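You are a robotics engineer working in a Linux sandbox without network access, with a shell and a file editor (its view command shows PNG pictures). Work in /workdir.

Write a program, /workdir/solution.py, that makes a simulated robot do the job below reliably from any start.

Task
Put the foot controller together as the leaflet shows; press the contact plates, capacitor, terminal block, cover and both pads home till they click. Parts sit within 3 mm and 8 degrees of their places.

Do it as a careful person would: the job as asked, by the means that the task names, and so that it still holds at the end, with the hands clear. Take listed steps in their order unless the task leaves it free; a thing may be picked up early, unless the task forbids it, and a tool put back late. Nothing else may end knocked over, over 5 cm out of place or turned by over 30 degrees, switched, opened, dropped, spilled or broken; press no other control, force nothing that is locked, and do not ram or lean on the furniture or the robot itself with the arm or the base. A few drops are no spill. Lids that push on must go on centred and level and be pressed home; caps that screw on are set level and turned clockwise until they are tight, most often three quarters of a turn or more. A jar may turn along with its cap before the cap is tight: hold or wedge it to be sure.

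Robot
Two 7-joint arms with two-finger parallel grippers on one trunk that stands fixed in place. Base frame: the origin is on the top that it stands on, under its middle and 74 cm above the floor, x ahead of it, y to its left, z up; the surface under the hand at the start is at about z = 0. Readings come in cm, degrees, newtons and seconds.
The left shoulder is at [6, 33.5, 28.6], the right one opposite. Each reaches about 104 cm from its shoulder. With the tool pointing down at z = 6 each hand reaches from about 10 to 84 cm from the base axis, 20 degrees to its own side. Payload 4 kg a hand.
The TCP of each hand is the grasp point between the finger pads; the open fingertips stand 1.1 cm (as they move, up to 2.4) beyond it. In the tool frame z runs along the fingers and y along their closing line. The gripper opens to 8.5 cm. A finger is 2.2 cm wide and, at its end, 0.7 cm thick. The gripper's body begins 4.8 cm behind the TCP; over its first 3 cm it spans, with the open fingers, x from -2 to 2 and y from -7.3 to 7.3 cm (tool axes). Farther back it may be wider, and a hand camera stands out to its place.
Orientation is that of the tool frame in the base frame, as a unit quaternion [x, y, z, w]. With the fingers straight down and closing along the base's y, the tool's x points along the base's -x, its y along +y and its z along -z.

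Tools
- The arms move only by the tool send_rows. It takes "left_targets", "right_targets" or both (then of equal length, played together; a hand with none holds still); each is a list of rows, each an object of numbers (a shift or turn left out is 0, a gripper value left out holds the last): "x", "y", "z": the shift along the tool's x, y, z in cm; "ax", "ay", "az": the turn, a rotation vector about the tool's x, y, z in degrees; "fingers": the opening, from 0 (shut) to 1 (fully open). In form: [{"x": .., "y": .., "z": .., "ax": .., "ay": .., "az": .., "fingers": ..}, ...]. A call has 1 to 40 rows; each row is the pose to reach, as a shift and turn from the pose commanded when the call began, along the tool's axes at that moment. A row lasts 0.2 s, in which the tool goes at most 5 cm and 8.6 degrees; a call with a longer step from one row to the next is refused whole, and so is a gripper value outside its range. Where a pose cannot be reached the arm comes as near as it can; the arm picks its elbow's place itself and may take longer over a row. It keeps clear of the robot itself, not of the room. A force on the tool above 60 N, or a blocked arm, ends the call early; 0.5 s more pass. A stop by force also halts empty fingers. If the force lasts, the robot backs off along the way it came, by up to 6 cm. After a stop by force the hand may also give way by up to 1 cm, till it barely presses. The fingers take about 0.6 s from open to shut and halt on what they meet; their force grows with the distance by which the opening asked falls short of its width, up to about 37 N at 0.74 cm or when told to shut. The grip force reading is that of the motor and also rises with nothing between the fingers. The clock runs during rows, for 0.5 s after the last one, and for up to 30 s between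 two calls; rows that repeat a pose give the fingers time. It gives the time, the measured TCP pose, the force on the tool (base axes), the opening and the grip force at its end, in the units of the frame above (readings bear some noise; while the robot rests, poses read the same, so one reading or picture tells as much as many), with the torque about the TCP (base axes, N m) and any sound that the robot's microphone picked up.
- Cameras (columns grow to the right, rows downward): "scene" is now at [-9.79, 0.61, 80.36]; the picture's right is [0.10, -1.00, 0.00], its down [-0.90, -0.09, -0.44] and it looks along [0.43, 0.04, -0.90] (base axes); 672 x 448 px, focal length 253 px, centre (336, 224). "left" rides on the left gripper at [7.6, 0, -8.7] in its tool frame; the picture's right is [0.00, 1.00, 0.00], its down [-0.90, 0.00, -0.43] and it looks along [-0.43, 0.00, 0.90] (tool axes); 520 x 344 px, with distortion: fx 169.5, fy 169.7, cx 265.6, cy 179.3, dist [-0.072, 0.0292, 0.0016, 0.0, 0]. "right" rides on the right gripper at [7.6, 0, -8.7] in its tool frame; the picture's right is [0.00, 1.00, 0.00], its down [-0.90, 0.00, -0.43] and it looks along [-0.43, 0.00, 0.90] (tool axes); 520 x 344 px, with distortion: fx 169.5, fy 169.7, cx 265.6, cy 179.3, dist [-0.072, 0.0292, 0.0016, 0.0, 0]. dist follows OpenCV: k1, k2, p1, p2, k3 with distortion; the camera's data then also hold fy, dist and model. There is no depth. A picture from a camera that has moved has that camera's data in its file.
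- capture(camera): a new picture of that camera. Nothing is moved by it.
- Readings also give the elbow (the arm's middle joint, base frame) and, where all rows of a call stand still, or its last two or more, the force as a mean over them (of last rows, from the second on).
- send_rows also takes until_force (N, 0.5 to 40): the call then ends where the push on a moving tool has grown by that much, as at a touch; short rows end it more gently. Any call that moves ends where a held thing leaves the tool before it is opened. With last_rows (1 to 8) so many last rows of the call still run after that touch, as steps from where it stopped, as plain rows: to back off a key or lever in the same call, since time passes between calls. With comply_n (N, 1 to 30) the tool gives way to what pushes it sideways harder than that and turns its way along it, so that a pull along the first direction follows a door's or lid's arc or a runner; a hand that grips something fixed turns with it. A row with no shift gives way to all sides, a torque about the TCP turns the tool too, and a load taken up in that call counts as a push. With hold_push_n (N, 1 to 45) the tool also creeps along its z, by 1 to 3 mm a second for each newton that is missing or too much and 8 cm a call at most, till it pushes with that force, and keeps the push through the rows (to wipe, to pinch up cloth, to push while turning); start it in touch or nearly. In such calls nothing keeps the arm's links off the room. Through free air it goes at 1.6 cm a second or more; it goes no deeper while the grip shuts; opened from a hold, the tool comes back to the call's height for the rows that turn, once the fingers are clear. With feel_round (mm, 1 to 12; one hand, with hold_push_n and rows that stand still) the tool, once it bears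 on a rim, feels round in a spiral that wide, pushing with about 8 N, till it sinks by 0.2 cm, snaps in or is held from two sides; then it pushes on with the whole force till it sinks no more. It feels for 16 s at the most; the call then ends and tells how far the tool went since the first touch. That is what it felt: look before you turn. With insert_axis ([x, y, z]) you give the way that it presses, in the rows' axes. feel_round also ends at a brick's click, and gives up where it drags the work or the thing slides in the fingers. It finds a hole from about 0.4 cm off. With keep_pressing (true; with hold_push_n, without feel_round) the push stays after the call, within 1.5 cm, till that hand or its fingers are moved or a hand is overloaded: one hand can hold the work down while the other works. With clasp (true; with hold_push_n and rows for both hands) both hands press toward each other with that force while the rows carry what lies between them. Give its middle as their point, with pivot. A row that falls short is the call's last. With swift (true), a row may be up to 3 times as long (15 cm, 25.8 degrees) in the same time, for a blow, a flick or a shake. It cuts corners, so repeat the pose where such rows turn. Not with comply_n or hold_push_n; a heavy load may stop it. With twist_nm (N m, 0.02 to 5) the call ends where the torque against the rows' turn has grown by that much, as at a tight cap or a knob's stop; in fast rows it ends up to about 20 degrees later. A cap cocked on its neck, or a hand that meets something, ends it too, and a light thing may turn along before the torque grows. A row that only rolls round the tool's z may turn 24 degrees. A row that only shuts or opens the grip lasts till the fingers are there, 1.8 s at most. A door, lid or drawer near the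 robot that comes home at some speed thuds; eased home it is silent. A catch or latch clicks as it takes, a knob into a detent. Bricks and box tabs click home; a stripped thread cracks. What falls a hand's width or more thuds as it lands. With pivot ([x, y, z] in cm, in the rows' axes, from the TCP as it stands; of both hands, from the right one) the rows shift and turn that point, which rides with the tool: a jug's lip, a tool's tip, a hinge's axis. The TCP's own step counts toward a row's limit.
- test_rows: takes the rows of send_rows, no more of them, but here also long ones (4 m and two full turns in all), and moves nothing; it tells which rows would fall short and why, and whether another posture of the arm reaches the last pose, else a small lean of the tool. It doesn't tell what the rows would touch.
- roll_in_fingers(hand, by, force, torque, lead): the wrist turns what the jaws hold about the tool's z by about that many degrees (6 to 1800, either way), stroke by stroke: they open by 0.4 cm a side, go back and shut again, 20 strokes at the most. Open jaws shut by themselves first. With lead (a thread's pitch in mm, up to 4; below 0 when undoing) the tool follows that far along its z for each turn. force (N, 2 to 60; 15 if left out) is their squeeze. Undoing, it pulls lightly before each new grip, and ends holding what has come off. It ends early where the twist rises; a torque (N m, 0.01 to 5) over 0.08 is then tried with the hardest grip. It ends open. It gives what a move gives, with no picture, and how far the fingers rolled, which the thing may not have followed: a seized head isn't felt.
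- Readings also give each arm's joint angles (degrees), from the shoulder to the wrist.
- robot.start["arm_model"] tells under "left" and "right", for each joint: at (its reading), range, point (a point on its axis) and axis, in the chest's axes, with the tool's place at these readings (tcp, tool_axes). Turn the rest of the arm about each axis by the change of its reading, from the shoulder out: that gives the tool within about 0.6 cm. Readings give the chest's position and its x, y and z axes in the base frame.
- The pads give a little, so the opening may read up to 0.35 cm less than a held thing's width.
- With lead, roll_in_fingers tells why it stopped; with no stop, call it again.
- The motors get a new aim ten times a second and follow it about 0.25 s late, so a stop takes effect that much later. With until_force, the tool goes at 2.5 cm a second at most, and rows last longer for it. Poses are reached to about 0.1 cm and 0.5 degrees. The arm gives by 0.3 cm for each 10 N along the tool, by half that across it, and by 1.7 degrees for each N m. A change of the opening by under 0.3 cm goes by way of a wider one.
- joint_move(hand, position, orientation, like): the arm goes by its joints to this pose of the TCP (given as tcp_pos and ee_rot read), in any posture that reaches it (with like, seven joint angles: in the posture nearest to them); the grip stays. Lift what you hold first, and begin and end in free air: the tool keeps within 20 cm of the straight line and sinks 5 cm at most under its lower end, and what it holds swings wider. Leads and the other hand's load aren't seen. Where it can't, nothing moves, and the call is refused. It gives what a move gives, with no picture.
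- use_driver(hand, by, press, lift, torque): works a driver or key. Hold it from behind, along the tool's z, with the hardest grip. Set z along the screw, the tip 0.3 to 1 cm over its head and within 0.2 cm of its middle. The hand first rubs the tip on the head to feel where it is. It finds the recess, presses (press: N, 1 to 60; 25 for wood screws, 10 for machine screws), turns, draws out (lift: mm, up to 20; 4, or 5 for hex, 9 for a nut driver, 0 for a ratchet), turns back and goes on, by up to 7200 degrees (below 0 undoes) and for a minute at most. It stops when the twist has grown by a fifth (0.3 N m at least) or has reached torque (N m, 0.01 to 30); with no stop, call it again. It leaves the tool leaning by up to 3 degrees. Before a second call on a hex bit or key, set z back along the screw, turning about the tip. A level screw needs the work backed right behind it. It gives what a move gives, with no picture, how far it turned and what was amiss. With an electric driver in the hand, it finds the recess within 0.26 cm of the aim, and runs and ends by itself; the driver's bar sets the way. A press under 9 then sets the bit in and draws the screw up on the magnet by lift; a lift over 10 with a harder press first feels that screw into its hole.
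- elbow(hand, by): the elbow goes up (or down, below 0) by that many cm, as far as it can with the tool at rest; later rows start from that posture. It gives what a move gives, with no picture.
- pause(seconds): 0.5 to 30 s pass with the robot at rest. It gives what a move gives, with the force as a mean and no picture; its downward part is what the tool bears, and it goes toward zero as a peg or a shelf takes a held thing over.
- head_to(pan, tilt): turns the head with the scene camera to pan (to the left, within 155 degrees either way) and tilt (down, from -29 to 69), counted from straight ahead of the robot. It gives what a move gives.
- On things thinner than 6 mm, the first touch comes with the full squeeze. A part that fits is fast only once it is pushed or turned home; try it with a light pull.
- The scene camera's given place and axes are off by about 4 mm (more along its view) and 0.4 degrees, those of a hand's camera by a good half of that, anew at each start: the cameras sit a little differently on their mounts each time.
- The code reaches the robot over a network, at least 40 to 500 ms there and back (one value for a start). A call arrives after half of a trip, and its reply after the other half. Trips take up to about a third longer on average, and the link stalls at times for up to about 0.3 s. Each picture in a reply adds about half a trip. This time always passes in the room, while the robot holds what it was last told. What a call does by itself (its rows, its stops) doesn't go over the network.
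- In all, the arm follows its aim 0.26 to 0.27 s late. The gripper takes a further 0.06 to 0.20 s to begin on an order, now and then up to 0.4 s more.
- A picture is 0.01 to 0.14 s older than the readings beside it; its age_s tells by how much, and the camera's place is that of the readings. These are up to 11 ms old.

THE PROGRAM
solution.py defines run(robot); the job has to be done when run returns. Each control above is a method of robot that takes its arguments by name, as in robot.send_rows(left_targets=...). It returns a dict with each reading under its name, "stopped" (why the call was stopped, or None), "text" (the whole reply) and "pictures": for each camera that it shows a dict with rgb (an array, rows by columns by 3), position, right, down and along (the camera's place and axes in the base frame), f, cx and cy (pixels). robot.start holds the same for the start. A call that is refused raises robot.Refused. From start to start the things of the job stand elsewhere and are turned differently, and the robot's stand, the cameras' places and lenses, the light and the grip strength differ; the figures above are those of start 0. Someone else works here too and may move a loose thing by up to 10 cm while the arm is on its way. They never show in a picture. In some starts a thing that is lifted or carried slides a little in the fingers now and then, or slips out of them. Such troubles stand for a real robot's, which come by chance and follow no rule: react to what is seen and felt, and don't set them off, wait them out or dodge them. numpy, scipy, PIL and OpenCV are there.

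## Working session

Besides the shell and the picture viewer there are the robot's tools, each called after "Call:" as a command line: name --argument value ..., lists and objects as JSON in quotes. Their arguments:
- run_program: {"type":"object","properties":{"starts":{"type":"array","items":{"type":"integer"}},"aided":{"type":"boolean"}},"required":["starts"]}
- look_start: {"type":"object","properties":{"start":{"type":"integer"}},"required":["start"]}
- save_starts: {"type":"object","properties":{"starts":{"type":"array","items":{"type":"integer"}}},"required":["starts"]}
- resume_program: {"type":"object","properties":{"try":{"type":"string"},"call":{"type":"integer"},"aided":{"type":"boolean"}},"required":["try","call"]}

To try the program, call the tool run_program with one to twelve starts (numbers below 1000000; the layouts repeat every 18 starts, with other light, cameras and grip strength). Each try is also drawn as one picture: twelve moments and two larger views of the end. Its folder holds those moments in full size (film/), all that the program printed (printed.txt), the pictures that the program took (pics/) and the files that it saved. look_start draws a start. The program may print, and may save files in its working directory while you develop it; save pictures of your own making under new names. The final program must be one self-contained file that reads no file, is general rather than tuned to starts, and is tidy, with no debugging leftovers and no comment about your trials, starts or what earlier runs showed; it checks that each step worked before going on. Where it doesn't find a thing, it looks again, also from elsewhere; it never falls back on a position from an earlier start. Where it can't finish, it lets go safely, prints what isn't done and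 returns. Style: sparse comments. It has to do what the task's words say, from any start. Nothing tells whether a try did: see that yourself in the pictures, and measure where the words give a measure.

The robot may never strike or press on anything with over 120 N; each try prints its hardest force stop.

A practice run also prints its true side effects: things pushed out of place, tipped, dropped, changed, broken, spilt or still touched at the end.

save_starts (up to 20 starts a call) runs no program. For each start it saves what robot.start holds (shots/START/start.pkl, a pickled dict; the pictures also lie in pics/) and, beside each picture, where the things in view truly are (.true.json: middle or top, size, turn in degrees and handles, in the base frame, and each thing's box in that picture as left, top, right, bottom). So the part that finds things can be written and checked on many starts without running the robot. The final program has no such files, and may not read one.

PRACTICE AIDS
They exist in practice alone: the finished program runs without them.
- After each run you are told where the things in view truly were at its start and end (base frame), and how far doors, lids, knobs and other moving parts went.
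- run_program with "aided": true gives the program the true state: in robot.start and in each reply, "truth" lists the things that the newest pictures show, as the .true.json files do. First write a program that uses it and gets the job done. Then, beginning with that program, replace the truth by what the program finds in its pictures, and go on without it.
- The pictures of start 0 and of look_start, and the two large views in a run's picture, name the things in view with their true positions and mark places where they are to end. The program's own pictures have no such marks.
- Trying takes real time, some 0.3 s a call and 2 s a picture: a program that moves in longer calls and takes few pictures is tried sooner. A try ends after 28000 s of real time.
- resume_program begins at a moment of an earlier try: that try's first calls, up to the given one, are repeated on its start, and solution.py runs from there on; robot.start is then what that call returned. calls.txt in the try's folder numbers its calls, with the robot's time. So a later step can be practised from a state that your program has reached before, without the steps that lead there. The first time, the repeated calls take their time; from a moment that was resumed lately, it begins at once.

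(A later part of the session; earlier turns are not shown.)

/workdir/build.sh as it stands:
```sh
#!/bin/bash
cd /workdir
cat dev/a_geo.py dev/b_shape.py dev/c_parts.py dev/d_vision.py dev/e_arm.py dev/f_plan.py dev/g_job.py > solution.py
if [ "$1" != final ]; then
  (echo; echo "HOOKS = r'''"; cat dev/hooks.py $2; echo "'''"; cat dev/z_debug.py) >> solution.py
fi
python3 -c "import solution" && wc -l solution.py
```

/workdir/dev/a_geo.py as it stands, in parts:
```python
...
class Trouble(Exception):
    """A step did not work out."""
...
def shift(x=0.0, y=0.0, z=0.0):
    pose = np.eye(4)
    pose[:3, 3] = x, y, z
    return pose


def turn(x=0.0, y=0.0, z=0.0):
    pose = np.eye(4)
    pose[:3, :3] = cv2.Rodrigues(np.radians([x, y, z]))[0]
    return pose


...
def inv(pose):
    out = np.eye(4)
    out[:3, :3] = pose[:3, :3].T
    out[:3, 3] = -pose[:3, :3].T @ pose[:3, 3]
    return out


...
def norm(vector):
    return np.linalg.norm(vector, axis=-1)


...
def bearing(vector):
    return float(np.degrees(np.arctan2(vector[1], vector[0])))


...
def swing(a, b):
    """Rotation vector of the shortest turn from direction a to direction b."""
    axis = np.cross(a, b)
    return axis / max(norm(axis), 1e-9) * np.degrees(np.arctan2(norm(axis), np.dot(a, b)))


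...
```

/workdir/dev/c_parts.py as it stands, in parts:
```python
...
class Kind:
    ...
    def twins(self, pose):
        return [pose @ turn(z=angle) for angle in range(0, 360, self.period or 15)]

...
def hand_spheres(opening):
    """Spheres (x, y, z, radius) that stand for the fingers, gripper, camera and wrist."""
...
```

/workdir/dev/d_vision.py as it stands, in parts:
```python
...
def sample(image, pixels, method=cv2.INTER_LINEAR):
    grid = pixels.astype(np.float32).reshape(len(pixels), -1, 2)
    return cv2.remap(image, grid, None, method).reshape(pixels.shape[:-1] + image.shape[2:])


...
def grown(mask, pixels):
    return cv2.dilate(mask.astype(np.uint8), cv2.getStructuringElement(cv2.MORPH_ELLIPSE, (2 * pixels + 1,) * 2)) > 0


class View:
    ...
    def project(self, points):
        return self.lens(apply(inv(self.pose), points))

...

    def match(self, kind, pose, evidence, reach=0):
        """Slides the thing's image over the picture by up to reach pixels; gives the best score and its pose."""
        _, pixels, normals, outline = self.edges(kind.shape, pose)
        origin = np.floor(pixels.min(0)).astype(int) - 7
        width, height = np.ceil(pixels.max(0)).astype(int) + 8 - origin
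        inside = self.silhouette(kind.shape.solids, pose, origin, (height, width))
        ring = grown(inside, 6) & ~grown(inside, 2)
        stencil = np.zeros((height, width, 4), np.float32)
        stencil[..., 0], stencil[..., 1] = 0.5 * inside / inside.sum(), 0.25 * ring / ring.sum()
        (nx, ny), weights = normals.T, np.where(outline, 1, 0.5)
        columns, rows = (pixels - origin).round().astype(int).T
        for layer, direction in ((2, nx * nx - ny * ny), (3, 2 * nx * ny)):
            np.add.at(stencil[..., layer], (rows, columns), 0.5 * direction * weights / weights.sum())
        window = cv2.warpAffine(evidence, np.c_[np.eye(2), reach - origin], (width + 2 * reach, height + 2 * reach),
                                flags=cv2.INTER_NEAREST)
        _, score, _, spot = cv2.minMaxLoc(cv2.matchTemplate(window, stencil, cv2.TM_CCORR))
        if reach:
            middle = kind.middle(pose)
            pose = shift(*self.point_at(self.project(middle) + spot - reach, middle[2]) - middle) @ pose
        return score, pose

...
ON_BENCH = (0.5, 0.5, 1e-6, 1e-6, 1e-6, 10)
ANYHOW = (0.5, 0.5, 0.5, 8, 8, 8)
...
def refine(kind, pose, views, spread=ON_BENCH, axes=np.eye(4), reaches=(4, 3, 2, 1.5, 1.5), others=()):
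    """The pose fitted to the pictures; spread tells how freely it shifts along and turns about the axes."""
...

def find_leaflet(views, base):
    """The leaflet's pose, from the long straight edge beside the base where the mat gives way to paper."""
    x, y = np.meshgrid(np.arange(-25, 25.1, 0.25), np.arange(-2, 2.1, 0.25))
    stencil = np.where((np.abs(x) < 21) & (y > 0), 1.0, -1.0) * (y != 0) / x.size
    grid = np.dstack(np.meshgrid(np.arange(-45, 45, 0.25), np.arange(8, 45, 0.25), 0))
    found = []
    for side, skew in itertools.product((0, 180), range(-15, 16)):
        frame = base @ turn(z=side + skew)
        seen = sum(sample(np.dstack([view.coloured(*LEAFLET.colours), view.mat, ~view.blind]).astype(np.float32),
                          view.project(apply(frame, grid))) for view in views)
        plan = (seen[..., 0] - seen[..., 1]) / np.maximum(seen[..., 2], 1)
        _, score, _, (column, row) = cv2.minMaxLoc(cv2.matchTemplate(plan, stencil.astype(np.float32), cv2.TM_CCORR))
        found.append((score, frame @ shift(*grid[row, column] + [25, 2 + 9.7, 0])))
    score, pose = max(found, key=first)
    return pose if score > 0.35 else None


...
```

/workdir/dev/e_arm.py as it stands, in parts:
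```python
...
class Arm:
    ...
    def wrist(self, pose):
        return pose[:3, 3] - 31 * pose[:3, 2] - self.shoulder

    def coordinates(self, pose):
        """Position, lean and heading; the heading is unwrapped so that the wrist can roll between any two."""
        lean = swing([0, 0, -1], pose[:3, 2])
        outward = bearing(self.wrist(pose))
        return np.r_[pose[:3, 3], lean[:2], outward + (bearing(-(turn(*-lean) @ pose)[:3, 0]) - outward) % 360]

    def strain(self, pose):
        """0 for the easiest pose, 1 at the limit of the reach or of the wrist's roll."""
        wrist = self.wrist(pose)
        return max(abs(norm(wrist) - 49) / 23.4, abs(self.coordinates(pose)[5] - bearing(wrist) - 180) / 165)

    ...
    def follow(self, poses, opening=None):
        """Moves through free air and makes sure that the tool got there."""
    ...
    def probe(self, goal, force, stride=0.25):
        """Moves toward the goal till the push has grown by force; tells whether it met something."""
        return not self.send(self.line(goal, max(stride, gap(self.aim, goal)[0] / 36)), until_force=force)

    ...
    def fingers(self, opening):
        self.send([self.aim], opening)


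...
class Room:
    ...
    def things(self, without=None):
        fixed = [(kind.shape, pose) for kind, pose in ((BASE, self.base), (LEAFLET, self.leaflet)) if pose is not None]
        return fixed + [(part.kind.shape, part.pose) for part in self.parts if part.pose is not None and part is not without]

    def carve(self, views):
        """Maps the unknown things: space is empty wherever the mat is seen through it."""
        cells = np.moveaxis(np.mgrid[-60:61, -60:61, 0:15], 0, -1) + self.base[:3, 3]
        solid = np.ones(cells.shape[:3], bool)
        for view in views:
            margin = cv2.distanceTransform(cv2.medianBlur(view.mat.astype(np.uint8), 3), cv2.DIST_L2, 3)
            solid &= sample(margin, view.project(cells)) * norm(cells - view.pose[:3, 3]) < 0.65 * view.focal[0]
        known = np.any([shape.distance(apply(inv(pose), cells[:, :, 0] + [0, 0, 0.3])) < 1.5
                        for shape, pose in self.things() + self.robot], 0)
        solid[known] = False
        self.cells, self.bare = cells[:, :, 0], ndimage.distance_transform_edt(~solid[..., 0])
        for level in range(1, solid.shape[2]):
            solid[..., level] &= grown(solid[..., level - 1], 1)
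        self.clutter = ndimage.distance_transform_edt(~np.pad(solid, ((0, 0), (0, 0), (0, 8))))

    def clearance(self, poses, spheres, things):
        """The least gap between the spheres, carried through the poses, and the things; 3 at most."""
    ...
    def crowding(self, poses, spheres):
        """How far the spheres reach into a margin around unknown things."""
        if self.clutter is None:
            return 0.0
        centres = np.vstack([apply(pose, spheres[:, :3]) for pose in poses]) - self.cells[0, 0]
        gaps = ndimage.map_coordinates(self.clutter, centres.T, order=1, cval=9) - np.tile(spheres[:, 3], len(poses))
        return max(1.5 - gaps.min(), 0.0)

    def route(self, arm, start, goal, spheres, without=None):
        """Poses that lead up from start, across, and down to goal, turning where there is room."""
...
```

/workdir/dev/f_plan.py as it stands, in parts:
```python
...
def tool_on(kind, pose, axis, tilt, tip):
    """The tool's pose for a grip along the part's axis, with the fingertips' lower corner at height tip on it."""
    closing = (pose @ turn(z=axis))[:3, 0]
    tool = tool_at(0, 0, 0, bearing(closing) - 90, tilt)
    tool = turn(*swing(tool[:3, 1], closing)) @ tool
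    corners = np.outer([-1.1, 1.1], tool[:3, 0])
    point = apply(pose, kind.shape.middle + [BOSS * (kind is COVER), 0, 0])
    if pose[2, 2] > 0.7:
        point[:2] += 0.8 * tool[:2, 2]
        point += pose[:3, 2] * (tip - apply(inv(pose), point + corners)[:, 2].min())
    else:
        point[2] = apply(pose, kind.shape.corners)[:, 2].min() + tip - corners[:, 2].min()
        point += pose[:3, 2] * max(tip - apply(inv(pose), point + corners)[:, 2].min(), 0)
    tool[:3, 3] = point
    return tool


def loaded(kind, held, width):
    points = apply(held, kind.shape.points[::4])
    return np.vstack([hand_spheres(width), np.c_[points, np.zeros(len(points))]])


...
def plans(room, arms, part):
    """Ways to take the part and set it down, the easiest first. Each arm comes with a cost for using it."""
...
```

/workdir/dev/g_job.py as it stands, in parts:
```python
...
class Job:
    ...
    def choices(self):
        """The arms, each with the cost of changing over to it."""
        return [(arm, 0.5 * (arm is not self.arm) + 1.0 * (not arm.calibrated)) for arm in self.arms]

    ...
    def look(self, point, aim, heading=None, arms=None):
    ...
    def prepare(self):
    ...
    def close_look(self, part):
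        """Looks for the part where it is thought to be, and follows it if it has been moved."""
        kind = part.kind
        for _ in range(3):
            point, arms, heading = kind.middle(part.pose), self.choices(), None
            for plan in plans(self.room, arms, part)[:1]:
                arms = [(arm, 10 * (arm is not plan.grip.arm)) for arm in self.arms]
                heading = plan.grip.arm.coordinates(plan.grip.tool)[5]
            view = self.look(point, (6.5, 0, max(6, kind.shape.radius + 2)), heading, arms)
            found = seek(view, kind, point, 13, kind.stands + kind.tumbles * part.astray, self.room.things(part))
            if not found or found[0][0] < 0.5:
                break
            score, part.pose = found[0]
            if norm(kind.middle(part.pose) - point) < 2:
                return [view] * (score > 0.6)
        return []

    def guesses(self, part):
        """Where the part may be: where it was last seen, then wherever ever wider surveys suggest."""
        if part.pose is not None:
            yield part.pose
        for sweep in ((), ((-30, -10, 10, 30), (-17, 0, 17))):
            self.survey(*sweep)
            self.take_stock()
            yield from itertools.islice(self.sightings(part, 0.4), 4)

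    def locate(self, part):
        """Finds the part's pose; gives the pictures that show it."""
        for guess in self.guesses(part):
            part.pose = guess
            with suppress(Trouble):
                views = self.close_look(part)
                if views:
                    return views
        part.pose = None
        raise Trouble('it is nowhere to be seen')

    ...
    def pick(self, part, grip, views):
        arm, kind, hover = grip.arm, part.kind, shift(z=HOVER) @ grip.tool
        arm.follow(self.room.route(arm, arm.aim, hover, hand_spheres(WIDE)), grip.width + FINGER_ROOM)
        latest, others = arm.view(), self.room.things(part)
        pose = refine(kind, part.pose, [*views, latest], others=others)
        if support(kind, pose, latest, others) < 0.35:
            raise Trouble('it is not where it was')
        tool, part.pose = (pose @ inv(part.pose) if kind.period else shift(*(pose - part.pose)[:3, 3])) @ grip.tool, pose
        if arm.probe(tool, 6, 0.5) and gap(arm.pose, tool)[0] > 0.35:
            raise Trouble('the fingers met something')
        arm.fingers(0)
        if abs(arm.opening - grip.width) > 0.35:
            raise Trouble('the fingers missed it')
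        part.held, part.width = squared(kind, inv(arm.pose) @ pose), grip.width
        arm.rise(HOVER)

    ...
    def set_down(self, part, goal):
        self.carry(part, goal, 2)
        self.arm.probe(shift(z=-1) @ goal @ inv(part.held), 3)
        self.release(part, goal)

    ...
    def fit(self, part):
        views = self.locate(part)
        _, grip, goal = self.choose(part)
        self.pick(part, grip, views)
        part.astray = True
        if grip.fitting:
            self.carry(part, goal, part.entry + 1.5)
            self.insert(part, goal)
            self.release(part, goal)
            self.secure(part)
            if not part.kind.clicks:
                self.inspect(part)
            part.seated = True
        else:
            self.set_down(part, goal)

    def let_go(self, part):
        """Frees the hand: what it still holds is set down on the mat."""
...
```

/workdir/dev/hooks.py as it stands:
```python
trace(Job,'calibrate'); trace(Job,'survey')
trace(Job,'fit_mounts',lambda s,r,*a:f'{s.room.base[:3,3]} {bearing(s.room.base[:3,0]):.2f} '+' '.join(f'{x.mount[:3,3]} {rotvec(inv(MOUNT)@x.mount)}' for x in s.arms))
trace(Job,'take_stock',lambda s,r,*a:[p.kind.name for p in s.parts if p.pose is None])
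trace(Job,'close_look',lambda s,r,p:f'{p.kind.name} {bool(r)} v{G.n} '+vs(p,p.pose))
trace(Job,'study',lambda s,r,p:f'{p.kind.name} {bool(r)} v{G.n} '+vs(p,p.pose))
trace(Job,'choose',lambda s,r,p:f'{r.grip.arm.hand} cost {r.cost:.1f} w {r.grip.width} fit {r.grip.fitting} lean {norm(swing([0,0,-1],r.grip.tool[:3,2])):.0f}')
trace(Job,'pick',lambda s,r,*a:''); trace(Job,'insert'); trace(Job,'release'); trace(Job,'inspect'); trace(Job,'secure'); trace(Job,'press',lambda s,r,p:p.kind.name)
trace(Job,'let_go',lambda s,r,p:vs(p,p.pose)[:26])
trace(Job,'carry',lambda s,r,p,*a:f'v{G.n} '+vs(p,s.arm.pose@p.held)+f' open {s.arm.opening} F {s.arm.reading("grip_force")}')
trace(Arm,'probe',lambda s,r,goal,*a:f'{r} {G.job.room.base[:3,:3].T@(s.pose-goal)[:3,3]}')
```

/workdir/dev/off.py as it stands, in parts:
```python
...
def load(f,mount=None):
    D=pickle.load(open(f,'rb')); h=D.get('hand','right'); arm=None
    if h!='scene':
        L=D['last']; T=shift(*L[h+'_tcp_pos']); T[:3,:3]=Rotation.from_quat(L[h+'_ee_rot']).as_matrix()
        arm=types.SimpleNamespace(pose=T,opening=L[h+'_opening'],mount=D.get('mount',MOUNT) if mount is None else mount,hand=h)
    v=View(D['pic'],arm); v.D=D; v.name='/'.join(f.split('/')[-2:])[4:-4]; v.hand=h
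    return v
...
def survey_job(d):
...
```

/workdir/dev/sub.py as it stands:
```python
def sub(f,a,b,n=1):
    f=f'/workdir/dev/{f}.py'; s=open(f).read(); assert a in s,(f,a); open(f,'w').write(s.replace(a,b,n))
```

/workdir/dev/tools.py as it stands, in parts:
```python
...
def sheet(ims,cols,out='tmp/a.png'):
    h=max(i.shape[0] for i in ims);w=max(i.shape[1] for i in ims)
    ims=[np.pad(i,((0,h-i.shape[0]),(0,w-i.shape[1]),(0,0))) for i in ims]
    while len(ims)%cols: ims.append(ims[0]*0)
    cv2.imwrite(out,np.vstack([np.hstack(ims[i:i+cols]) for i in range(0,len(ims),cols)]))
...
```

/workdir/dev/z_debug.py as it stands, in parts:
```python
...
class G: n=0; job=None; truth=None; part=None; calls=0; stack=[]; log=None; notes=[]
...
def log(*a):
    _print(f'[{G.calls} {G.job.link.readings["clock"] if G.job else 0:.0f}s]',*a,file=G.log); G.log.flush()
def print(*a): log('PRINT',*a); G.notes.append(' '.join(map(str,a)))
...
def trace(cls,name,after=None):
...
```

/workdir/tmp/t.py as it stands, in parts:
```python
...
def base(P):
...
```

View /workdir/tmp/a.png

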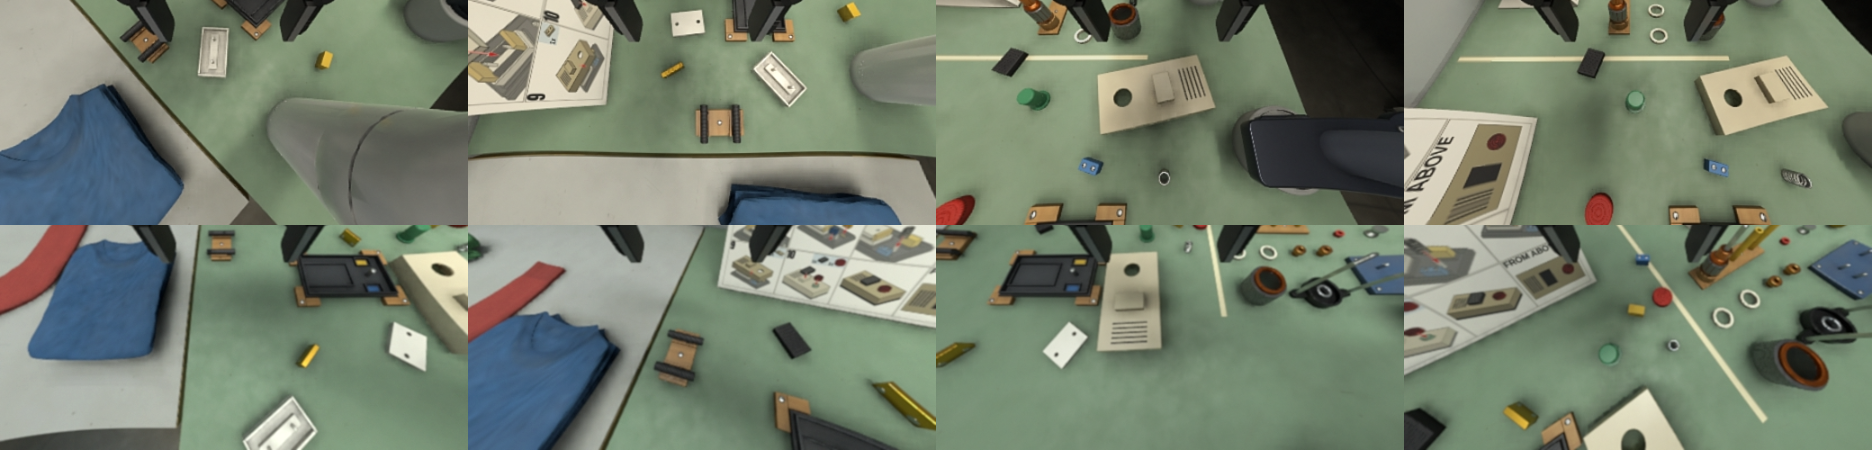

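```bash
cd /workdir && python3 - <<'EOF'
exec(open('dev/sub.py').read())
sub('e_arm','''"""Maps the unknown things: space is empty wherever the mat is seen through it."""''','''"""Maps the unknown things that stand on the mat: space is empty wherever the mat is seen through it."""''')
sub('e_arm','''        solid[known] = False
        self.cells, self.bare = cells[:, :, 0], ndimage.distance_transform_edt(~solid[..., 0])
        for level in range(1, solid.shape[2]):
            solid[..., level] &= grown(solid[..., level - 1], 1)
''','''        self.cells, self.bare = cells[:, :, 0], ndimage.distance_transform_edt(known | ~solid[..., 0])
        patches = ndimage.label(grown(~solid[..., 0], 2))[0] * ~solid[..., 0]
        outline = cv2.convexHull(np.argwhere(patches.T == np.bincount(patches[patches > 0]).argmax()).astype(np.int32))
        beyond = grown(cv2.fillConvexPoly(np.zeros(known.shape, np.uint8), outline, 1) == 0, 1)
        solid[known | beyond] = False
        for level in range(1, solid.shape[2]):
            solid[..., level] &= grown(solid[..., level - 1], 1)
        solid[~grown(~beyond, 4), :4] = True
''')
sub('f_plan','''        point[:2] += 0.8 * tool[:2, 2]
''','''        point[:2] += tool[:2, 2] * np.interp(abs(tilt), [15, 40], [2, 0.8])
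''')
sub('g_job','''        arm.fingers(0)
''','''        arm.fingers(0)
''')
EOF
cat > tmp/t8.py <<'EOF'
exec(open('dev/off.py').read())
ims=[]
for d in sorted(sum([glob.glob(f'runs/{a}') for a in sys.argv[1:]],[])):
    job,allv,vs=survey_job(d); D=pickle.load(open(glob.glob(d+'/v013*')[0],'rb'))
    for p,q in zip(job.parts,D['poses']): p.pose=q
    job.room.carve(allv); h=(job.room.clutter==0).sum(2)[::-1,::-1]
    ims.append(cv2.resize(cv2.applyColorMap((h*17).astype(np.uint8),cv2.COLORMAP_JET),None,fx=3,fy=3,interpolation=0))
    out=[]
    for p in job.parts:
        pl=plans(job.room,[(a,0) for a in job.arms],p)
        g=pl[0].grip if pl else None
        out.append(f'{g.arm.hand[0]}{pl[0].cost:.1f}/{norm(swing([0,0,-1],g.tool[:3,2])):.0f}{"" if g.fitting else "R"}' if g else 'NONE')
        p.pose=job.room.base@p.place; p.seated=True
    print(d[9:],*out)
sheet(ims,4)
EOF
python3 tmp/t8.py '015*' '012*[35]'
```

```text
start3 l0.4/0 l4.0/16 l8.8/16 l0.3/0 l1.6/0 l4.0/16 l1.3/8 l0.1/0 l3.9/16 l0.6/0 l0.7/0 l0.5/0 l0.7/8
start5 l0.4/0 l5.5/8 l8.8/16 l1.2/8 l4.4/8 l10.1/24 l0.1/0 l0.8/0 l0.3/0 l1.1/8 l1.0/0 l0.5/0 l0.2/0
start10 r1.3/0 l2.9/16 r5.2/16 r0.3/0 l1.3/0 r0.8/0 r0.1/0 l0.3/0 r4.4/16 r0.0/0 l0.9/0 r3.0/0 r0.0/0
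start11 l0.5/0 l9.5/24 l4.5/16 l0.3/0 l0.6/0 l0.4/0 l12.2/32R l1.4/0 l0.4/0 l0.0/0 l0.4/0 l0.1/0 l1.8/8
start12 r1.7/0 l7.9/24 l6.0/16 l2.8/8 r0.5/0 r0.6/0 r0.1/0 r3.1/8 r0.3/0 r1.5/8 r1.4/0 r3.2/0 r0.0/0
start7 l4.1/0 l3.4/8 l6.0/16 l1.2/0 l0.4/0 l0.2/0 l2.0/0 l0.0/0 l0.3/0 l0.0/0 l0.3/0 l0.5/0 l0.4/0
start8 r1.5/8 l8.1/0 l8.3/8 r1.2/0 r3.8/8 l12.4/24R r0.2/0 r3.1/8 r2.8/8 r3.0/0 r0.8/0 r3.7/0 r0.0/0
start9 r0.4/0 l2.9/16 r4.9/16 r0.3/0 r0.5/0 r0.9/0 r0.6/0 r4.8/0 r2.0/8 r0.0/0 l0.9/0 r3.3/0 r0.0/0
```

View /workdir/tmp/a.png

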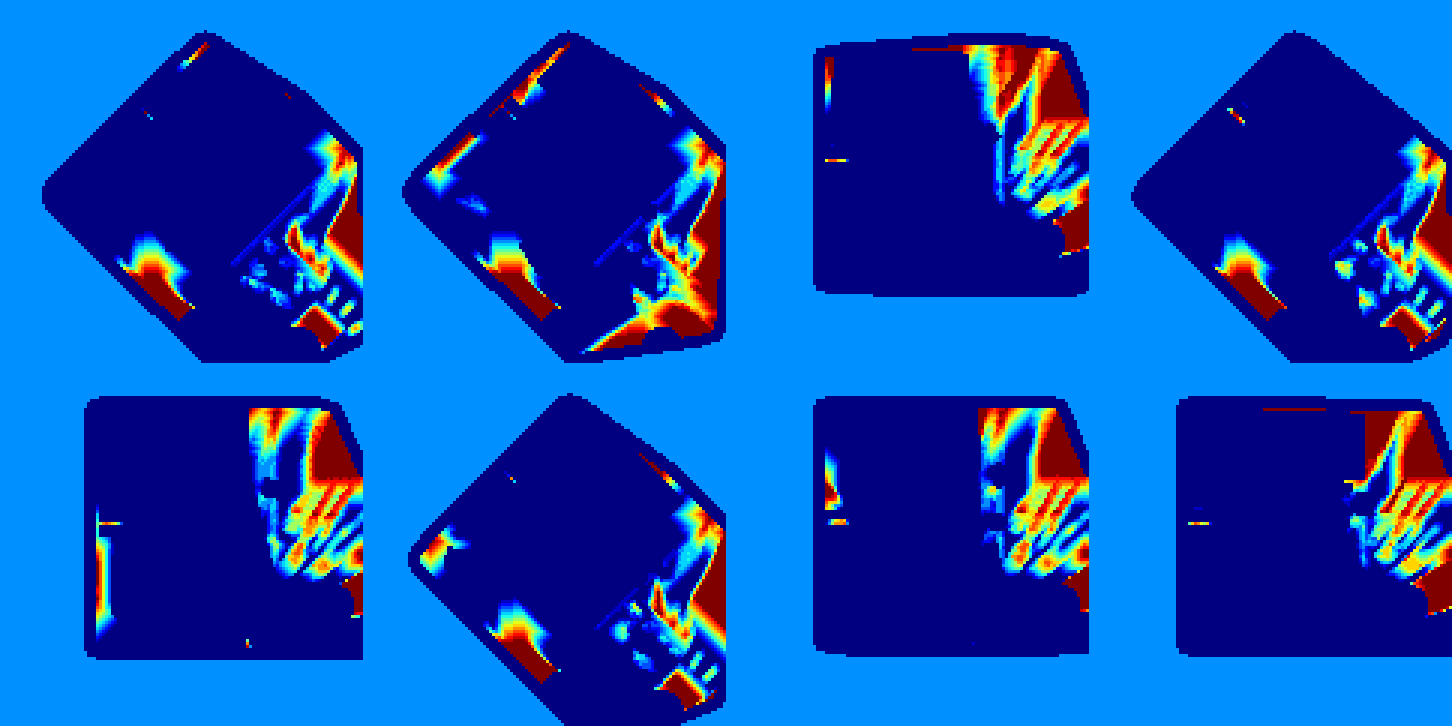

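```bash
cd /workdir && python3 - <<'EOF'
exec(open('dev/sub.py').read())
sub('e_arm','''        beyond = grown(cv2.fillConvexPoly(np.zeros(known.shape, np.uint8), outline, 1) == 0, 1)
        solid[known | beyond] = False
''','''        beyond = cv2.fillConvexPoly(np.zeros(known.shape, np.uint8), outline, 1) == 0
        solid[known | grown(beyond, 3)] = solid[grown(beyond, 9), 1:] = False
''')
EOF
python3 tmp/t8.py '015*' '012*[35]'; cat > tmp/t15.py <<'EOF'
exec(open('dev/off.py').read())
d=sys.argv[1]; i=int(sys.argv[2])
job,allv,vs=survey_job(d); D=pickle.load(open(glob.glob(d+'/v013*')[0],'rb'))
for p,q in zip(job.parts,D['poses']): p.pose=q
job.room.carve(allv); room=job.room
for p in job.parts[:i]: p.pose=job.room.base@p.place; p.seated=True
p=job.parts[i]
for pl in plans(job.room,[(a,0) for a in job.arms],p)[:8]:
    g=pl.grip; sp=hand_spheres(g.width+1.2); ps=[shift(z=z)@g.tool for z in (0,1.5,3.5)]
    print(g.arm.hand,round(pl.cost,1),round(g.cost,1),g.width,g.fitting,g.arm.coordinates(g.tool),'wrist',norm(g.arm.wrist(g.tool)).round(1),'strain',round(g.arm.strain(g.tool),2),'clr',round(room.clearance(ps,sp,room.things(p)),2),round(room.clearance(ps,sp,room.robot),2),'crowd',round(room.crowding(ps,sp),2))
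EOF
python3 tmp/t15.py runs/015_start12 1;python3 tmp/t15.py runs/015_start12 2; python3 tmp/t15.py runs/015_start9 2;
```

```text
start3 l0.4/0 l2.7/8 l4.0/16 l0.3/0 l0.8/0 l4.0/16 l1.3/8 l0.1/0 l1.1/0 l0.6/0 l0.7/0 l0.5/0 l0.1/0
start5 l0.4/0 l2.7/8 l4.0/16 l0.1/0 l2.6/8 l6.6/24 l0.1/0 l0.5/0 l0.3/0 l1.1/8 l1.0/0 l0.5/0 l0.2/0
start10 r1.3/0 l1.9/8 l2.8/8 r0.3/0 l1.2/0 r0.8/0 r0.1/0 l0.3/0 r4.4/16 r0.0/0 l0.9/0 r3.0/0 r0.0/0
start11 l0.5/0 l4.0/16 l2.6/8 l0.3/0 l0.6/0 l0.0/0 l12.2/32R l1.4/0 l0.4/0 l0.0/0 l0.4/0 l0.1/0 l1.8/8
start12 r1.6/0 l2.8/8 l2.8/8 l2.8/8 r0.5/0 r0.6/0 r0.1/0 r3.1/8 r0.3/0 r1.5/8 r1.4/0 r3.2/0 r0.0/0
start7 l0.4/0 l2.7/8 l4.0/16 l1.2/0 l0.0/0 l0.1/0 l2.0/0 l0.0/0 l0.3/0 l0.0/0 l0.3/0 l0.5/0 l0.4/0
start8 r1.3/0 l2.8/8 l2.8/8 r1.2/0 r1.8/8 l11.4/24R r0.2/0 r3.1/8 r2.8/8 r3.0/0 r0.8/0 r3.7/0 r0.0/0
start9 r0.4/0 l1.9/8 l2.9/8 r0.3/0 r0.5/0 r0.9/0 r0.6/0 r4.8/0 r2.0/8 r0.0/0 l0.9/0 r3.3/0 r0.0/0
left 2.8 1.1 5.6 True [ 31.252  40.606   2.584   0.027   8.    179.807] wrist 30.9 strain 0.77 clr 3.0 3.0 crowd 0.0
left 3.0 1.3 5.6 True [ 31.258  40.606   2.678   0.054  16.    179.807] wrist 34.9 strain 0.6 clr 3.0 3.0 crowd 0.0
left 4.0 1.6 5.6 True [ 31.259  40.606   2.45    0.      0.    179.807] wrist 26.8 strain 0.95 clr 3.0 3.0 crowd 0.0
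left 4.2 1.9 5.6 True [ 31.414  40.605   2.729   0.081  24.    179.807] wrist 38.8 strain 0.43 clr 3.0 3.0 crowd 0.0
left 4.3 1.9 5.6 True [ 31.259  40.606   2.45   -0.     -0.    359.807] wrist 26.8 strain 0.99 clr 3.0 3.0 crowd 0.0
left 6.5 6.1 5.6 False [ 31.252  40.606   2.584   0.027   8.    179.807] wrist 30.9 strain 0.77 clr 3.0 3.0 crowd 0.0
left 6.7 6.6 5.6 False [ 31.259  40.606   2.45    0.      0.    179.807] wrist 26.8 strain 0.95 clr 3.0 3.0 crowd 0.0
left 7.0 6.9 5.6 False [ 31.259  40.606   2.45   -0.     -0.    359.807] wrist 26.8 strain 0.99 clr 3.0 3.0 crowd 0.0
left 2.8 0.6 5.6 True [ 36.351  40.584   2.584  -0.062   8.    180.444] wrist 35.8 strain 0.56 clr 3.0 3.0 crowd 0.0
left 3.1 1.1 5.6 True [ 36.357  40.584   2.678  -0.124  16.    180.444] wrist 39.8 strain 0.39 clr 3.0 3.0 crowd 0.0
left 4.0 1.8 5.6 True [ 36.365  40.584   2.584   0.062  -8.    180.444] wrist 27.5 strain 0.92 clr 3.0 3.0 crowd 0.0
left 4.3 1.9 5.6 True [ 36.513  40.585   2.729  -0.186  23.999 180.444] wrist 43.9 strain 0.22 clr 3.0 3.0 crowd 0.0
left 4.6 2.3 5.6 True [ 36.365  40.584   2.584   0.062  -8.    360.444] wrist 27.5 strain 1.0 clr 3.0 3.0 crowd 0.0
left 5.7 5.6 5.6 False [ 36.358  40.584   2.45   -0.      0.    180.444] wrist 31.7 strain 0.74 clr 3.0 3.0 crowd 0.0
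left 5.9 5.6 5.6 False [ 36.351  40.584   2.584  -0.062   8.    180.444] wrist 35.8 strain 0.56 clr 3.0 3.0 crowd 0.0
left 6.2 6.1 1.2 False [ 36.358  40.584   2.924  -0.     -0.    270.444] wrist 31.7 strain 0.74 clr 3.0 3.0 crowd 0.17
left 2.9 1.2 5.6 True [ 31.239  35.561   2.584  -0.004   8.    180.028] wrist 30.0 strain 0.81 clr 3.0 3.0 crowd 0.0
left 3.1 1.3 5.6 True [ 31.245  35.561   2.678  -0.008  16.    180.028] wrist 34.1 strain 0.64 clr 3.0 3.0 crowd 0.0
right 3.1 2.3 5.6 True [ 31.253  35.561   2.584   0.004  -8.    360.028] wrist 71.8 strain 0.98 clr 3.0 3.0 crowd 0.0
right 3.2 2.3 5.6 True [ 31.253  35.561   2.584   0.004  -8.    180.028] wrist 71.8 strain 0.98 clr 3.0 3.0 crowd 0.0
right 3.9 2.6 5.6 True [ 31.246  35.561   2.678   0.008 -16.    360.028] wrist 70.7 strain 0.93 clr 3.0 3.0 crowd 0.0
right 4.0 2.6 5.6 True [ 31.246  35.561   2.678   0.008 -16.    180.028] wrist 70.7 strain 0.93 clr 3.0 3.0 crowd 0.0
left 4.1 1.9 5.6 True [ 31.246  35.561   2.45   -0.      0.    180.028] wrist 25.8 strain 0.99 clr 3.0 3.0 crowd 0.0
left 4.2 2.0 5.6 True [ 31.401  35.561   2.729  -0.012  24.    180.028] wrist 38.2 strain 0.46 clr 3.0 3.0 crowd 0.0
```

```bash
cd /workdir && python3 - <<'EOF'
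exec(open('dev/sub.py').read())
sub('d_vision','''    def match(self, kind, pose, evidence, reach=0):
        """Slides the thing's image over the picture by up to reach pixels; gives the best score and its pose."""
''','''    def response(self, kind, pose, evidence, reach):
        """The scores of the thing's image as it is slid over the picture by up to reach pixels."""
''')
sub('d_vision','''        _, score, _, spot = cv2.minMaxLoc(cv2.matchTemplate(window, stencil, cv2.TM_CCORR))
''','''        return cv2.matchTemplate(window, stencil, cv2.TM_CCORR)

    def match(self, kind, pose, evidence, reach=0):
        _, score, _, spot = cv2.minMaxLoc(self.response(kind, pose, evidence, reach))
''')
sub('d_vision','''def find_leaflet(''','''def attitudes(kind):
    """Turns that cover the ways the thing may have come to lie."""
    for lean in range(0, 181 if kind.tumbles else 41, 15 if kind.tumbles else 10):
        for heading in np.linspace(0, 360, int(18 * np.sin(np.radians(lean))) + 1, endpoint=False):
            for spin in range(0, kind.period or 1, 20):
                yield turn(z=heading) @ turn(x=lean) @ turn(z=spin - heading)


def seek_anyhow(views, kind, place, evidence):
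    """The best score and pose of the thing near a place, lying any way up, in pictures from several sides."""
    grid = place + np.moveaxis(np.mgrid[-2.4:2.5:0.2, -2.4:2.5:0.2, -1.8:1.9:0.2], 0, -1)
    slides = [view.project(grid) - view.project(place) + 40 for view in views]

    def best_place(attitude):
        centred = attitude @ shift(*-kind.shape.middle)
        scores = sum(sample(cv2.dilate(view.response(kind, shift(*place) @ centred, layers, 40), None), pixels)
                     for view, layers, pixels in zip(views, evidence, slides))
        return scores.max(), attitude, shift(*grid[np.unravel_index(scores.argmax(), scores.shape)]) @ centred

    found = []
    for best in sorted(map(best_place, attitudes(kind)), key=first)[-6:]:
        for angle in (8, 8, 4, 4, 2):
            best = max([best, *[best_place(turn(*angle * axis) @ best[1]) for axis in (*np.eye(3), *-np.eye(3))]], key=first)
        pose = refine(kind, best[2], views, ANYHOW)
        found.append((np.mean([view.match(kind, pose, layers)[0] for view, layers in zip(views, evidence)]), pose))
    return max(found, key=first)


def likely_places(views, kind, centre, evidence, count=2):
    """Points near centre at which all the pictures show the thing's colour."""
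    grid = np.moveaxis(np.mgrid[-10:10:0.4, -10:10:0.4, 0.6:6.5:0.4], 0, -1) + [*centre[:2], 0]
    votes = np.min([sample(cv2.GaussianBlur(layers[..., 0].clip(0), (0, 0), 4 * kind.shape.radius), view.project(grid))
                    for view, layers in zip(views, evidence)], 0)
    for _ in range(count):
        if votes.max() > 0.1:
            place = grid[np.unravel_index(votes.argmax(), votes.shape)]
            votes[norm(grid - place) < kind.shape.radius + 2] = 0
            yield place


def settled(kind, pose, views):
    """The pose made exact if the thing rests on the bench, else None."""
    for rest in kind.stands + kind.tumbles:
        for twin in kind.twins(rest):
            up, middle = pose[:3, :3] @ twin[2, :3], kind.middle(pose)
            if up[2] > 0.97 and abs(middle[2] - kind.middle(rest)[2]) < 0.25:
                level = shift(*middle[:2], kind.middle(rest)[2]) @ turn(*swing(up, [0, 0, 1])) @ shift(*-middle) @ pose
                return refine(kind, level, views)
    return None


def find_leaflet(''')
sub('g_job','''    def guesses(self, part):''','''    def study(self, part):
        """Looks from three sides for a part that has fallen and may lie any way up, on anything."""
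        kind, point = part.kind, part.kind.middle(part.pose)
        arm = min(self.choices(), key=lambda pair: 12 * pair[1] + abs(norm((point - pair[0].shoulder)[:2]) - 50))[0]
        aim, outward = (1, 0, max(8, kind.shape.radius + 5)), bearing(point - arm.shoulder)
        views = [self.look(point, aim, outward + roll, [(arm, 0)]) for roll in (60, 180, 300)]
        return views * self.make_out(part, views, point)

    def make_out(self, part, views, point):
        kind = part.kind
        alike = [(other.kind.shape, other.pose) for other in self.parts
                 if other is not part and other.pose is not None and other.kind.colours[0] == kind.colours[0]]
        evidence = [view.evidence(kind, alike) for view in views]
        places = [*likely_places(views, kind, point, evidence), np.r_[point[:2], 3]]
        score, pose = max((seek_anyhow(views, kind, place, evidence) for place in places), key=first)
        self.score = score
        level = settled(kind, pose, views)
        part.pose, part.astray = (pose, True) if level is None else (level, score < 0.55 or level[2, 2] < 0.9)
        return bool(score > 0.55)

    def guesses(self, part):''')
sub('g_job',"views = self.close_look(part)\n","views = self.study(part) if part.astray else self.close_look(part)\n")
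sub('g_job',"kind.stands + kind.tumbles * part.astray, self.room.things(part))\n            if not found","kind.stands, self.room.things(part))\n            if not found")
sub('g_job',"[*views, latest], others=others)","[*views, latest], ANYHOW if part.astray else ON_BENCH, others=others)")
sub('g_job','''        self.arm.probe(shift(z=-1) @ goal @ inv(part.held), 3)
''','''        self.arm.probe(shift(z=-1) @ goal @ inv(part.held), 3)
''')
sub('g_job','''        if arm.probe(tool, 6, 0.5) and''','''        part.astray = True
        if arm.probe(tool, 6, 0.5) and''')
sub('g_job','''        self.pick(part, grip, views)
        part.astray = True
''','''        self.pick(part, grip, views)
''')
sub('hooks',"trace(Job,'study',lambda s,r,p:f'{p.kind.name} {bool(r)}","trace(Job,'study',lambda s,r,p:f'{p.kind.name} {bool(r)} {s.score:.2f}")
open('dev/hooks.py','a').write('''_send=Arm.send
G.sends=[]
def send(s,poses,*a,**k):
    a0=s.aim; r=_send(s,poses,*a,**k); G.sends.append((s.hand,a0,poses[-1],s.pose,r,len(poses),G.calls)); pickle.dump(G.sends,open('sends.pk','wb')) if len(G.sends)%10==0 else 0; return r
Arm.send=send
''')
open('dev/h_drop.py','w').write('''_carry=Job.carry
def carry(s,part,goal,height):
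    n=getattr(part,'drops',0); rng=np.random.default_rng(int(s.link.readings['clock']*10))
    if n<1:
        part.drops=n+1; arm=s.arm
        hover=shift(*rng.normal(0,1.6,2),max(height,4.6-goal[2,3]))@goal@inv(part.held)
        poses=s.room.route(arm,arm.aim,hover,loaded(part.kind,part.held,part.width),part)
        arm.follow(poses); log('DROP',part.kind.name)
        arm.send([shift(*rng.normal(0,.5,2))@hover],part.width+1)
        raise Trouble('drop')
    return _carry(s,part,goal,height)
Job.carry=carry
def assemble(s):
    s.prepare()
    for part in s.parts:
        for _ in range(5):
            try: s.fit(part)
            except Trouble as t:
                if str(t)!='drop': print(part.kind.name[:9],t)
                with suppress(Trouble): s.let_go(part)
            if part.seated or part.pose is None: break
        if not part.seated: print('FAILED',part.kind.name); s.link.catches+=part.kind.clicks
Job.assemble=assemble
_guesses=Job.guesses
Job.guesses=lambda s,p: itertools.islice(_guesses(s,p),2)
NUDGES=NUDGES[:6]
''')
EOF
./build.sh dbg dev/h_drop.py
```

```text
1412 solution.py
```

Call:
run_program --starts '[2,7,11,6]' --aided true

```text
start 2: the program ran to its end; ended at 3013 s after 1566 calls; force stops 1, the hardest at 69 N; side effects: none; picture: runs/016_start2/film.png
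truly, at the start (base frame, cm): porcelain block middle [11.3, 20.5, 1.3], turned 93.0 degrees; carbon rod middle [31.4, 35.5, 1.4], turned -90.0 degrees; carbon rod middle [36.4, 35.5, 1.4], turned -90.0 degrees; porcelain plate middle [16.2, 10.8, 0.4], turned -23.0 degrees; return spring middle [40.0, 15.5, 1.1], turned 93.0 degrees; plunger middle [44.7, -9.7, 1.7], turned 150.0 degrees; contact plate middle [37.5, -3.4, 1.1], turned 108.0 degrees; contact plate middle [35.3, 15.4, 1.1], turned 61.0 degrees; capacitor middle [8.7, 5.3, 1.0], turned -166.0 degrees; terminal block middle [34.6, 23.6, 0.9], turned -120.0 degrees; controller cover middle [24.3, -13.7, 2.0], turned 20.0 degrees; toe pad middle [44.5, 7.5, 0.6], turned 137.0 degrees; heel pad middle [36.6, 9.3, 0.6], turned 172.0 degrees; controller leaflet middle [60.0, 9.3, 13.3], turned -90.0 degrees; controller base middle [26.4, 12.0, 1.3], turned -90.0 degrees; folded blue t-shirt middle [23.6, 53.5, 3.1], turned -89.0 degrees
truly, at the end (base frame, cm): porcelain block middle [26.3, 15.2, 2.0], turned 90.0 degrees; carbon rod middle [25.0, 15.4, 1.9], turned 90.0 degrees; porcelain plate middle [26.3, 15.3, 2.9], turned -90.0 degrees; return spring middle [37.6, 17.5, 1.1], turned -174.0 degrees; plunger middle [14.3, 2.0, 1.7], turned 32.0 degrees; contact plate middle [19.3, 16.6, 1.1], turned 89.0 degrees; contact plate middle [28.4, 9.7, 1.4], turned 92.0 degrees; capacitor middle [29.3, 7.2, 1.7], turned -89.0 degrees; terminal block middle [23.5, 7.3, 1.7], turned -90.0 degrees; controller cover middle [26.4, 12.0, 3.1], turned -90.0 degrees; toe pad middle [26.4, 7.2, 4.5], turned -176.0 degrees; heel pad middle [26.4, 13.5, 4.9], turned -90.0 degrees; folded blue t-shirt middle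 [23.6, 53.5, 3.1], turned -89.0 degrees; folded blue t-shirt middle [23.9, 53.9, 1.0], turned -91.0 degrees; top end bell middle [24.9, -70.0, 2.5], turned -90.0 degrees; red sock middle [27.1, 76.2, 0.7], its own corners (two of the hem, then the upper outer ends) [[13.8, 88.8, 1.5], [22.6, 69.3, 0.3], [44.6, 67.9, 0.8], [44.6, 75.4, 1.3]], the middle of its top edge [25.3, 78.4, 0.5], 100% lying open
done 5 cpu 1166 | ake it | capacitor the right arm was held up | capacitor no hand can take it | capacitor no hand can take it | FAILED capacitor | spring the right arm was held up | spring no hand can take it | spring it does not go in | spring no hand can take it | FAILED spring | plunger it does not go in | plunger it does not go in | plunger it does not go in | plunger it does not go in | FAILED plunger | cover it does not go in | cover a catch does not hold | cover it does not go in | cover a catch does not hold | FAILED cover | toe pad a catch does not hold | toe pad a catch does not hold | toe pad a catch does not hold | toe pad a catch does not hold | FAILED toe pad | The foot controller is assembled.

start 7: the program ran to its end; ended at 2793 s after 1458 calls; force stops 0; side effects: none; picture: runs/016_start7/film.png
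truly, at the start (base frame, cm): porcelain block middle [50.1, 66.8, 1.3], turned -101.0 degrees; carbon rod middle [75.6, 52.4, 1.4], turned -135.0 degrees; carbon rod middle [79.1, 48.9, 1.4], turned -135.0 degrees; porcelain plate middle [42.2, 44.0, 0.4], turned -78.0 degrees; return spring middle [41.1, 16.0, 1.1], turned 80.0 degrees; plunger middle [49.9, 19.6, 1.7], turned 27.0 degrees; contact plate middle [52.8, 56.5, 1.1], turned 180.0 degrees; contact plate middle [58.8, 29.7, 1.1], turned 78.0 degrees; capacitor middle [47.8, 12.0, 1.0], turned -175.0 degrees; terminal block middle [49.2, 1.6, 0.9], turned 12.0 degrees; controller cover middle [40.4, 31.4, 2.0], turned -42.0 degrees; toe pad middle [44.0, 8.2, 0.6], turned 53.0 degrees; heel pad middle [70.5, 34.4, 0.6], turned 79.0 degrees; armature middle [36.6, 1.4, 6.7], turned -135.0 degrees; stud sleeve middle [31.5, -3.7, 4.5], turned -135.0 degrees; oil ring middle [33.2, 9.3, 0.4], turned -135.0 degrees
truly, at the end (base frame, cm): return spring middle [53.6, 53.4, 1.1], turned 62.0 degrees; plunger middle [55.6, 22.3, 1.7], turned 60.0 degrees; contact plate middle [62.6, 46.3, 0.4], turned -135.0 degrees; capacitor middle [51.3, 37.3, 2.4], turned -138.0 degrees; controller cover middle [55.5, 39.4, 3.1], turned -135.0 degrees; toe pad middle [52.1, 35.8, 4.5], turned -149.0 degrees; heel pad middle [56.5, 40.4, 4.9], turned -135.0 degrees; motor leaflet middle [31.7, -31.0, 13.3], turned -135.0 degrees; field ring middle [25.7, 14.6, 2.6], turned -135.0 degrees; stud sleeve middle [31.5, -3.7, 4.5], turned -135.0 degrees; studded end bell middle [16.9, 6.4, 6.0], turned -135.0 degrees; armature middle [36.6, 1.4, 6.7], turned -135.0 degrees; stud sleeve middle [27.4, -7.8, 4.5], turned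 -135.0 degrees; bronze bush middle [24.0, 0.1, 0.9], turned -135.0 degrees; oil ring middle [28.4, 4.5, 0.4], turned -135.0 degrees; bronze bush middle [20.1, -3.8, 0.9], turned -135.0 degrees
done 6 cpu 1125 | take it | contact p no hand can take it | FAILED contact plate | capacitor no hand can take it | capacitor no hand can take it | capacitor no hand can take it | capacitor no hand can take it | FAILED capacitor | spring no hand can take it | spring no hand can take it | FAILED spring | plunger it does not go in | plunger it does not go in | plunger it does not go in | FAILED plunger | cover a catch does not hold | cover a catch does not hold | cover a catch does not hold | cover a catch does not hold | FAILED cover | toe pad a catch does not hold | toe pad a catch does not hold | toe pad a catch does not hold | toe pad a catch does not hold | FAILED toe pad | The foot controller is assembled.

start 11: the program ran to its end; ended at 2749 s after 1499 calls; force stops 0; side effects: none; picture: runs/016_start11/film.png
truly, at the start (base frame, cm): porcelain block middle [53.1, 61.9, 1.3], turned 135.0 degrees; carbon rod middle [75.3, 52.0, 1.4], turned -136.0 degrees; carbon rod middle [79.1, 48.9, 1.4], turned -135.0 degrees; porcelain plate middle [45.9, 47.6, 0.4], turned 72.0 degrees; return spring middle [65.7, 49.7, 1.1], turned 105.0 degrees; plunger middle [62.5, 26.3, 1.7], turned -152.0 degrees; contact plate middle [61.0, 68.1, 1.1], turned 138.0 degrees; contact plate middle [68.4, 37.0, 1.1], turned 82.0 degrees; capacitor middle [59.6, 51.3, 1.0], turned -142.0 degrees; terminal block middle [91.3, 40.0, 0.9], turned -10.0 degrees; controller cover middle [39.6, 29.0, 2.0], turned -26.0 degrees; toe pad middle [29.3, 22.6, 0.6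], turned 77.0 degrees; heel pad middle [50.5, 17.0, 0.6], turned 5.0 degrees; armature middle [36.6, 1.4, 6.7], turned -135.0 degrees; stud sleeve middle [31.5, -3.7, 4.5], turned -135.0 degrees; stud sleeve middle [27.4, -7.8, 4.5], turned -135.0 degrees
truly, at the end (base frame, cm): return spring middle [53.4, 53.3, 1.1], turned 66.0 degrees; plunger middle [57.4, 24.5, 1.7], turned 145.0 degrees; contact plate middle [61.1, 46.9, 1.7], turned -135.0 degrees; controller cover middle [55.5, 39.3, 3.1], turned -135.0 degrees; toe pad middle [52.0, 36.0, 4.5], turned 49.0 degrees; heel pad middle [56.6, 40.4, 4.9], turned 45.0 degrees; motor leaflet middle [31.7, -31.0, 13.3], turned -135.0 degrees; field ring middle [25.7, 14.6, 2.6], turned -135.0 degrees; studded end bell middle [16.9, 6.4, 6.0], turned -135.0 degrees; stud sleeve middle [31.5, -3.7, 4.5], turned -135.0 degrees; armature middle [36.6, 1.4, 6.7], turned -135.0 degrees; stud sleeve middle [27.4, -7.8, 4.5], turned -135.0 degrees; bronze bush middle [24.0, 0.1, 0.9], turned -135.0 degrees; oil ring middle [28.4, 4.5, 0.4], turned -135.0 degrees; bronze bush middle [20.1, -3.8, 0.9], turned -135.0 degrees; oil ring middle [33.2, 9.3, 0.4], turned -135.0 degrees
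done 7 cpu 1019 | inal  a catch does not hold | terminal  a catch does not hold | terminal  no hand can take it | FAILED terminal block | capacitor no hand can take it | capacitor no hand can take it | capacitor no hand can take it | capacitor no hand can take it | FAILED capacitor | spring it does not go in | spring it does not go in | spring it does not go in | spring no hand can take it | FAILED spring | plunger it does not go in | plunger it does not go in | plunger it does not go in | plunger it does not go in | FAILED plunger | toe pad a catch does not hold | toe pad a catch does not hold | toe pad a catch does not hold | toe pad a catch does not hold | FAILED toe pad | The foot controller is assembled.

start 6: the program ran to its end; ended at 2414 s after 1037 calls; force stops 0; side effects: none; picture: runs/016_start6/film.png
truly, at the start (base frame, cm): porcelain block middle [4.8, 18.9, 1.3], turned -93.0 degrees; carbon rod middle [31.4, 35.5, 1.4], turned -90.0 degrees; carbon rod middle [36.4, 35.5, 1.4], turned -90.0 degrees; porcelain plate middle [47.5, 34.5, 0.4], turned -111.0 degrees; return spring middle [41.1, 9.4, 1.1], turned -121.0 degrees; plunger middle [14.2, 5.5, 1.7], turned 98.0 degrees; contact plate middle [42.5, 28.6, 1.1], turned 1.0 degrees; contact plate middle [39.7, 20.7, 1.1], turned 53.0 degrees; capacitor middle [14.1, 20.6, 1.0], turned 99.0 degrees; terminal block middle [23.1, -4.6, 0.9], turned -11.0 degrees; controller cover middle [19.2, -11.9, 2.0], turned -178.0 degrees; toe pad middle [34.8, -2.5, 0.6], turned 152.0 degrees; heel pad middle [33.6, -9.2, 0.6], turned 175.0 degrees; controller leaflet middle [59.9, 6.0, 13.3], turned -95.0 degrees; controller base middle [26.4, 12.0, 1.3], turned -90.0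 degrees; armature middle [39.9, -28.1, 6.7], turned -90.0 degrees
truly, at the end (base frame, cm): porcelain block middle [26.5, 15.2, 2.0], turned -90.0 degrees; carbon rod middle [23.3, 16.9, 1.3], turned 89.0 degrees; porcelain plate middle [26.5, 15.2, 2.7], turned 90.0 degrees; return spring middle [29.0, 10.0, 1.5], turned -83.0 degrees; contact plate middle [25.6, 21.2, 1.4], turned 88.0 degrees; contact plate middle [26.5, 11.8, 2.4], turned 90.0 degrees; capacitor middle [25.9, 9.0, 1.4], turned 14.0 degrees; terminal block middle [23.5, 7.2, 1.6], turned 90.0 degrees; controller cover middle [19.2, -11.9, 2.0], turned -178.0 degrees; toe pad middle [34.8, -2.5, 0.6], turned 152.0 degrees; heel pad middle [33.6, -9.2, 0.6], turned 175.0 degrees; controller base middle [26.4, 12.0, 1.3], turned -90.0 degrees; top end bell middle [24.9, -70.0, 2.5], turned -90.0 degrees; bronze bush middle [31.9, -43.5, 0.9], turned -90.0 degrees; thrust collar middle [37.4, -50.0, 0.4], turned -90.0 degrees; studded end bell middle [22.4, -38.5, 6.0], turned -90.0 degrees
done 4 cpu 982 | r no hand can take it | capacitor no hand can take it | capacitor no hand can take it | capacitor no hand can take it | FAILED capacitor | spring it is nowhere to be seen | FAILED spring | plunger no hand can take it | plunger no hand can take it | plunger no hand can take it | plunger no hand can take it | FAILED plunger | Survey: no hand can look there. | Survey: no hand can look there. | CRASH                 ~~~~^^^^^^^^^^^^^^^^^^^^^^^^^^^^
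  File "solution.py", line 1057, in sightings
    rests, views = kind.stands + kind.tumbles * part.astray, self.bench_views
                                 ~~~~~~~~~~~~~^~~~~~~~~~~~~
TypeError: can't multiply sequence by non-int of type 'numpy.bool'
```

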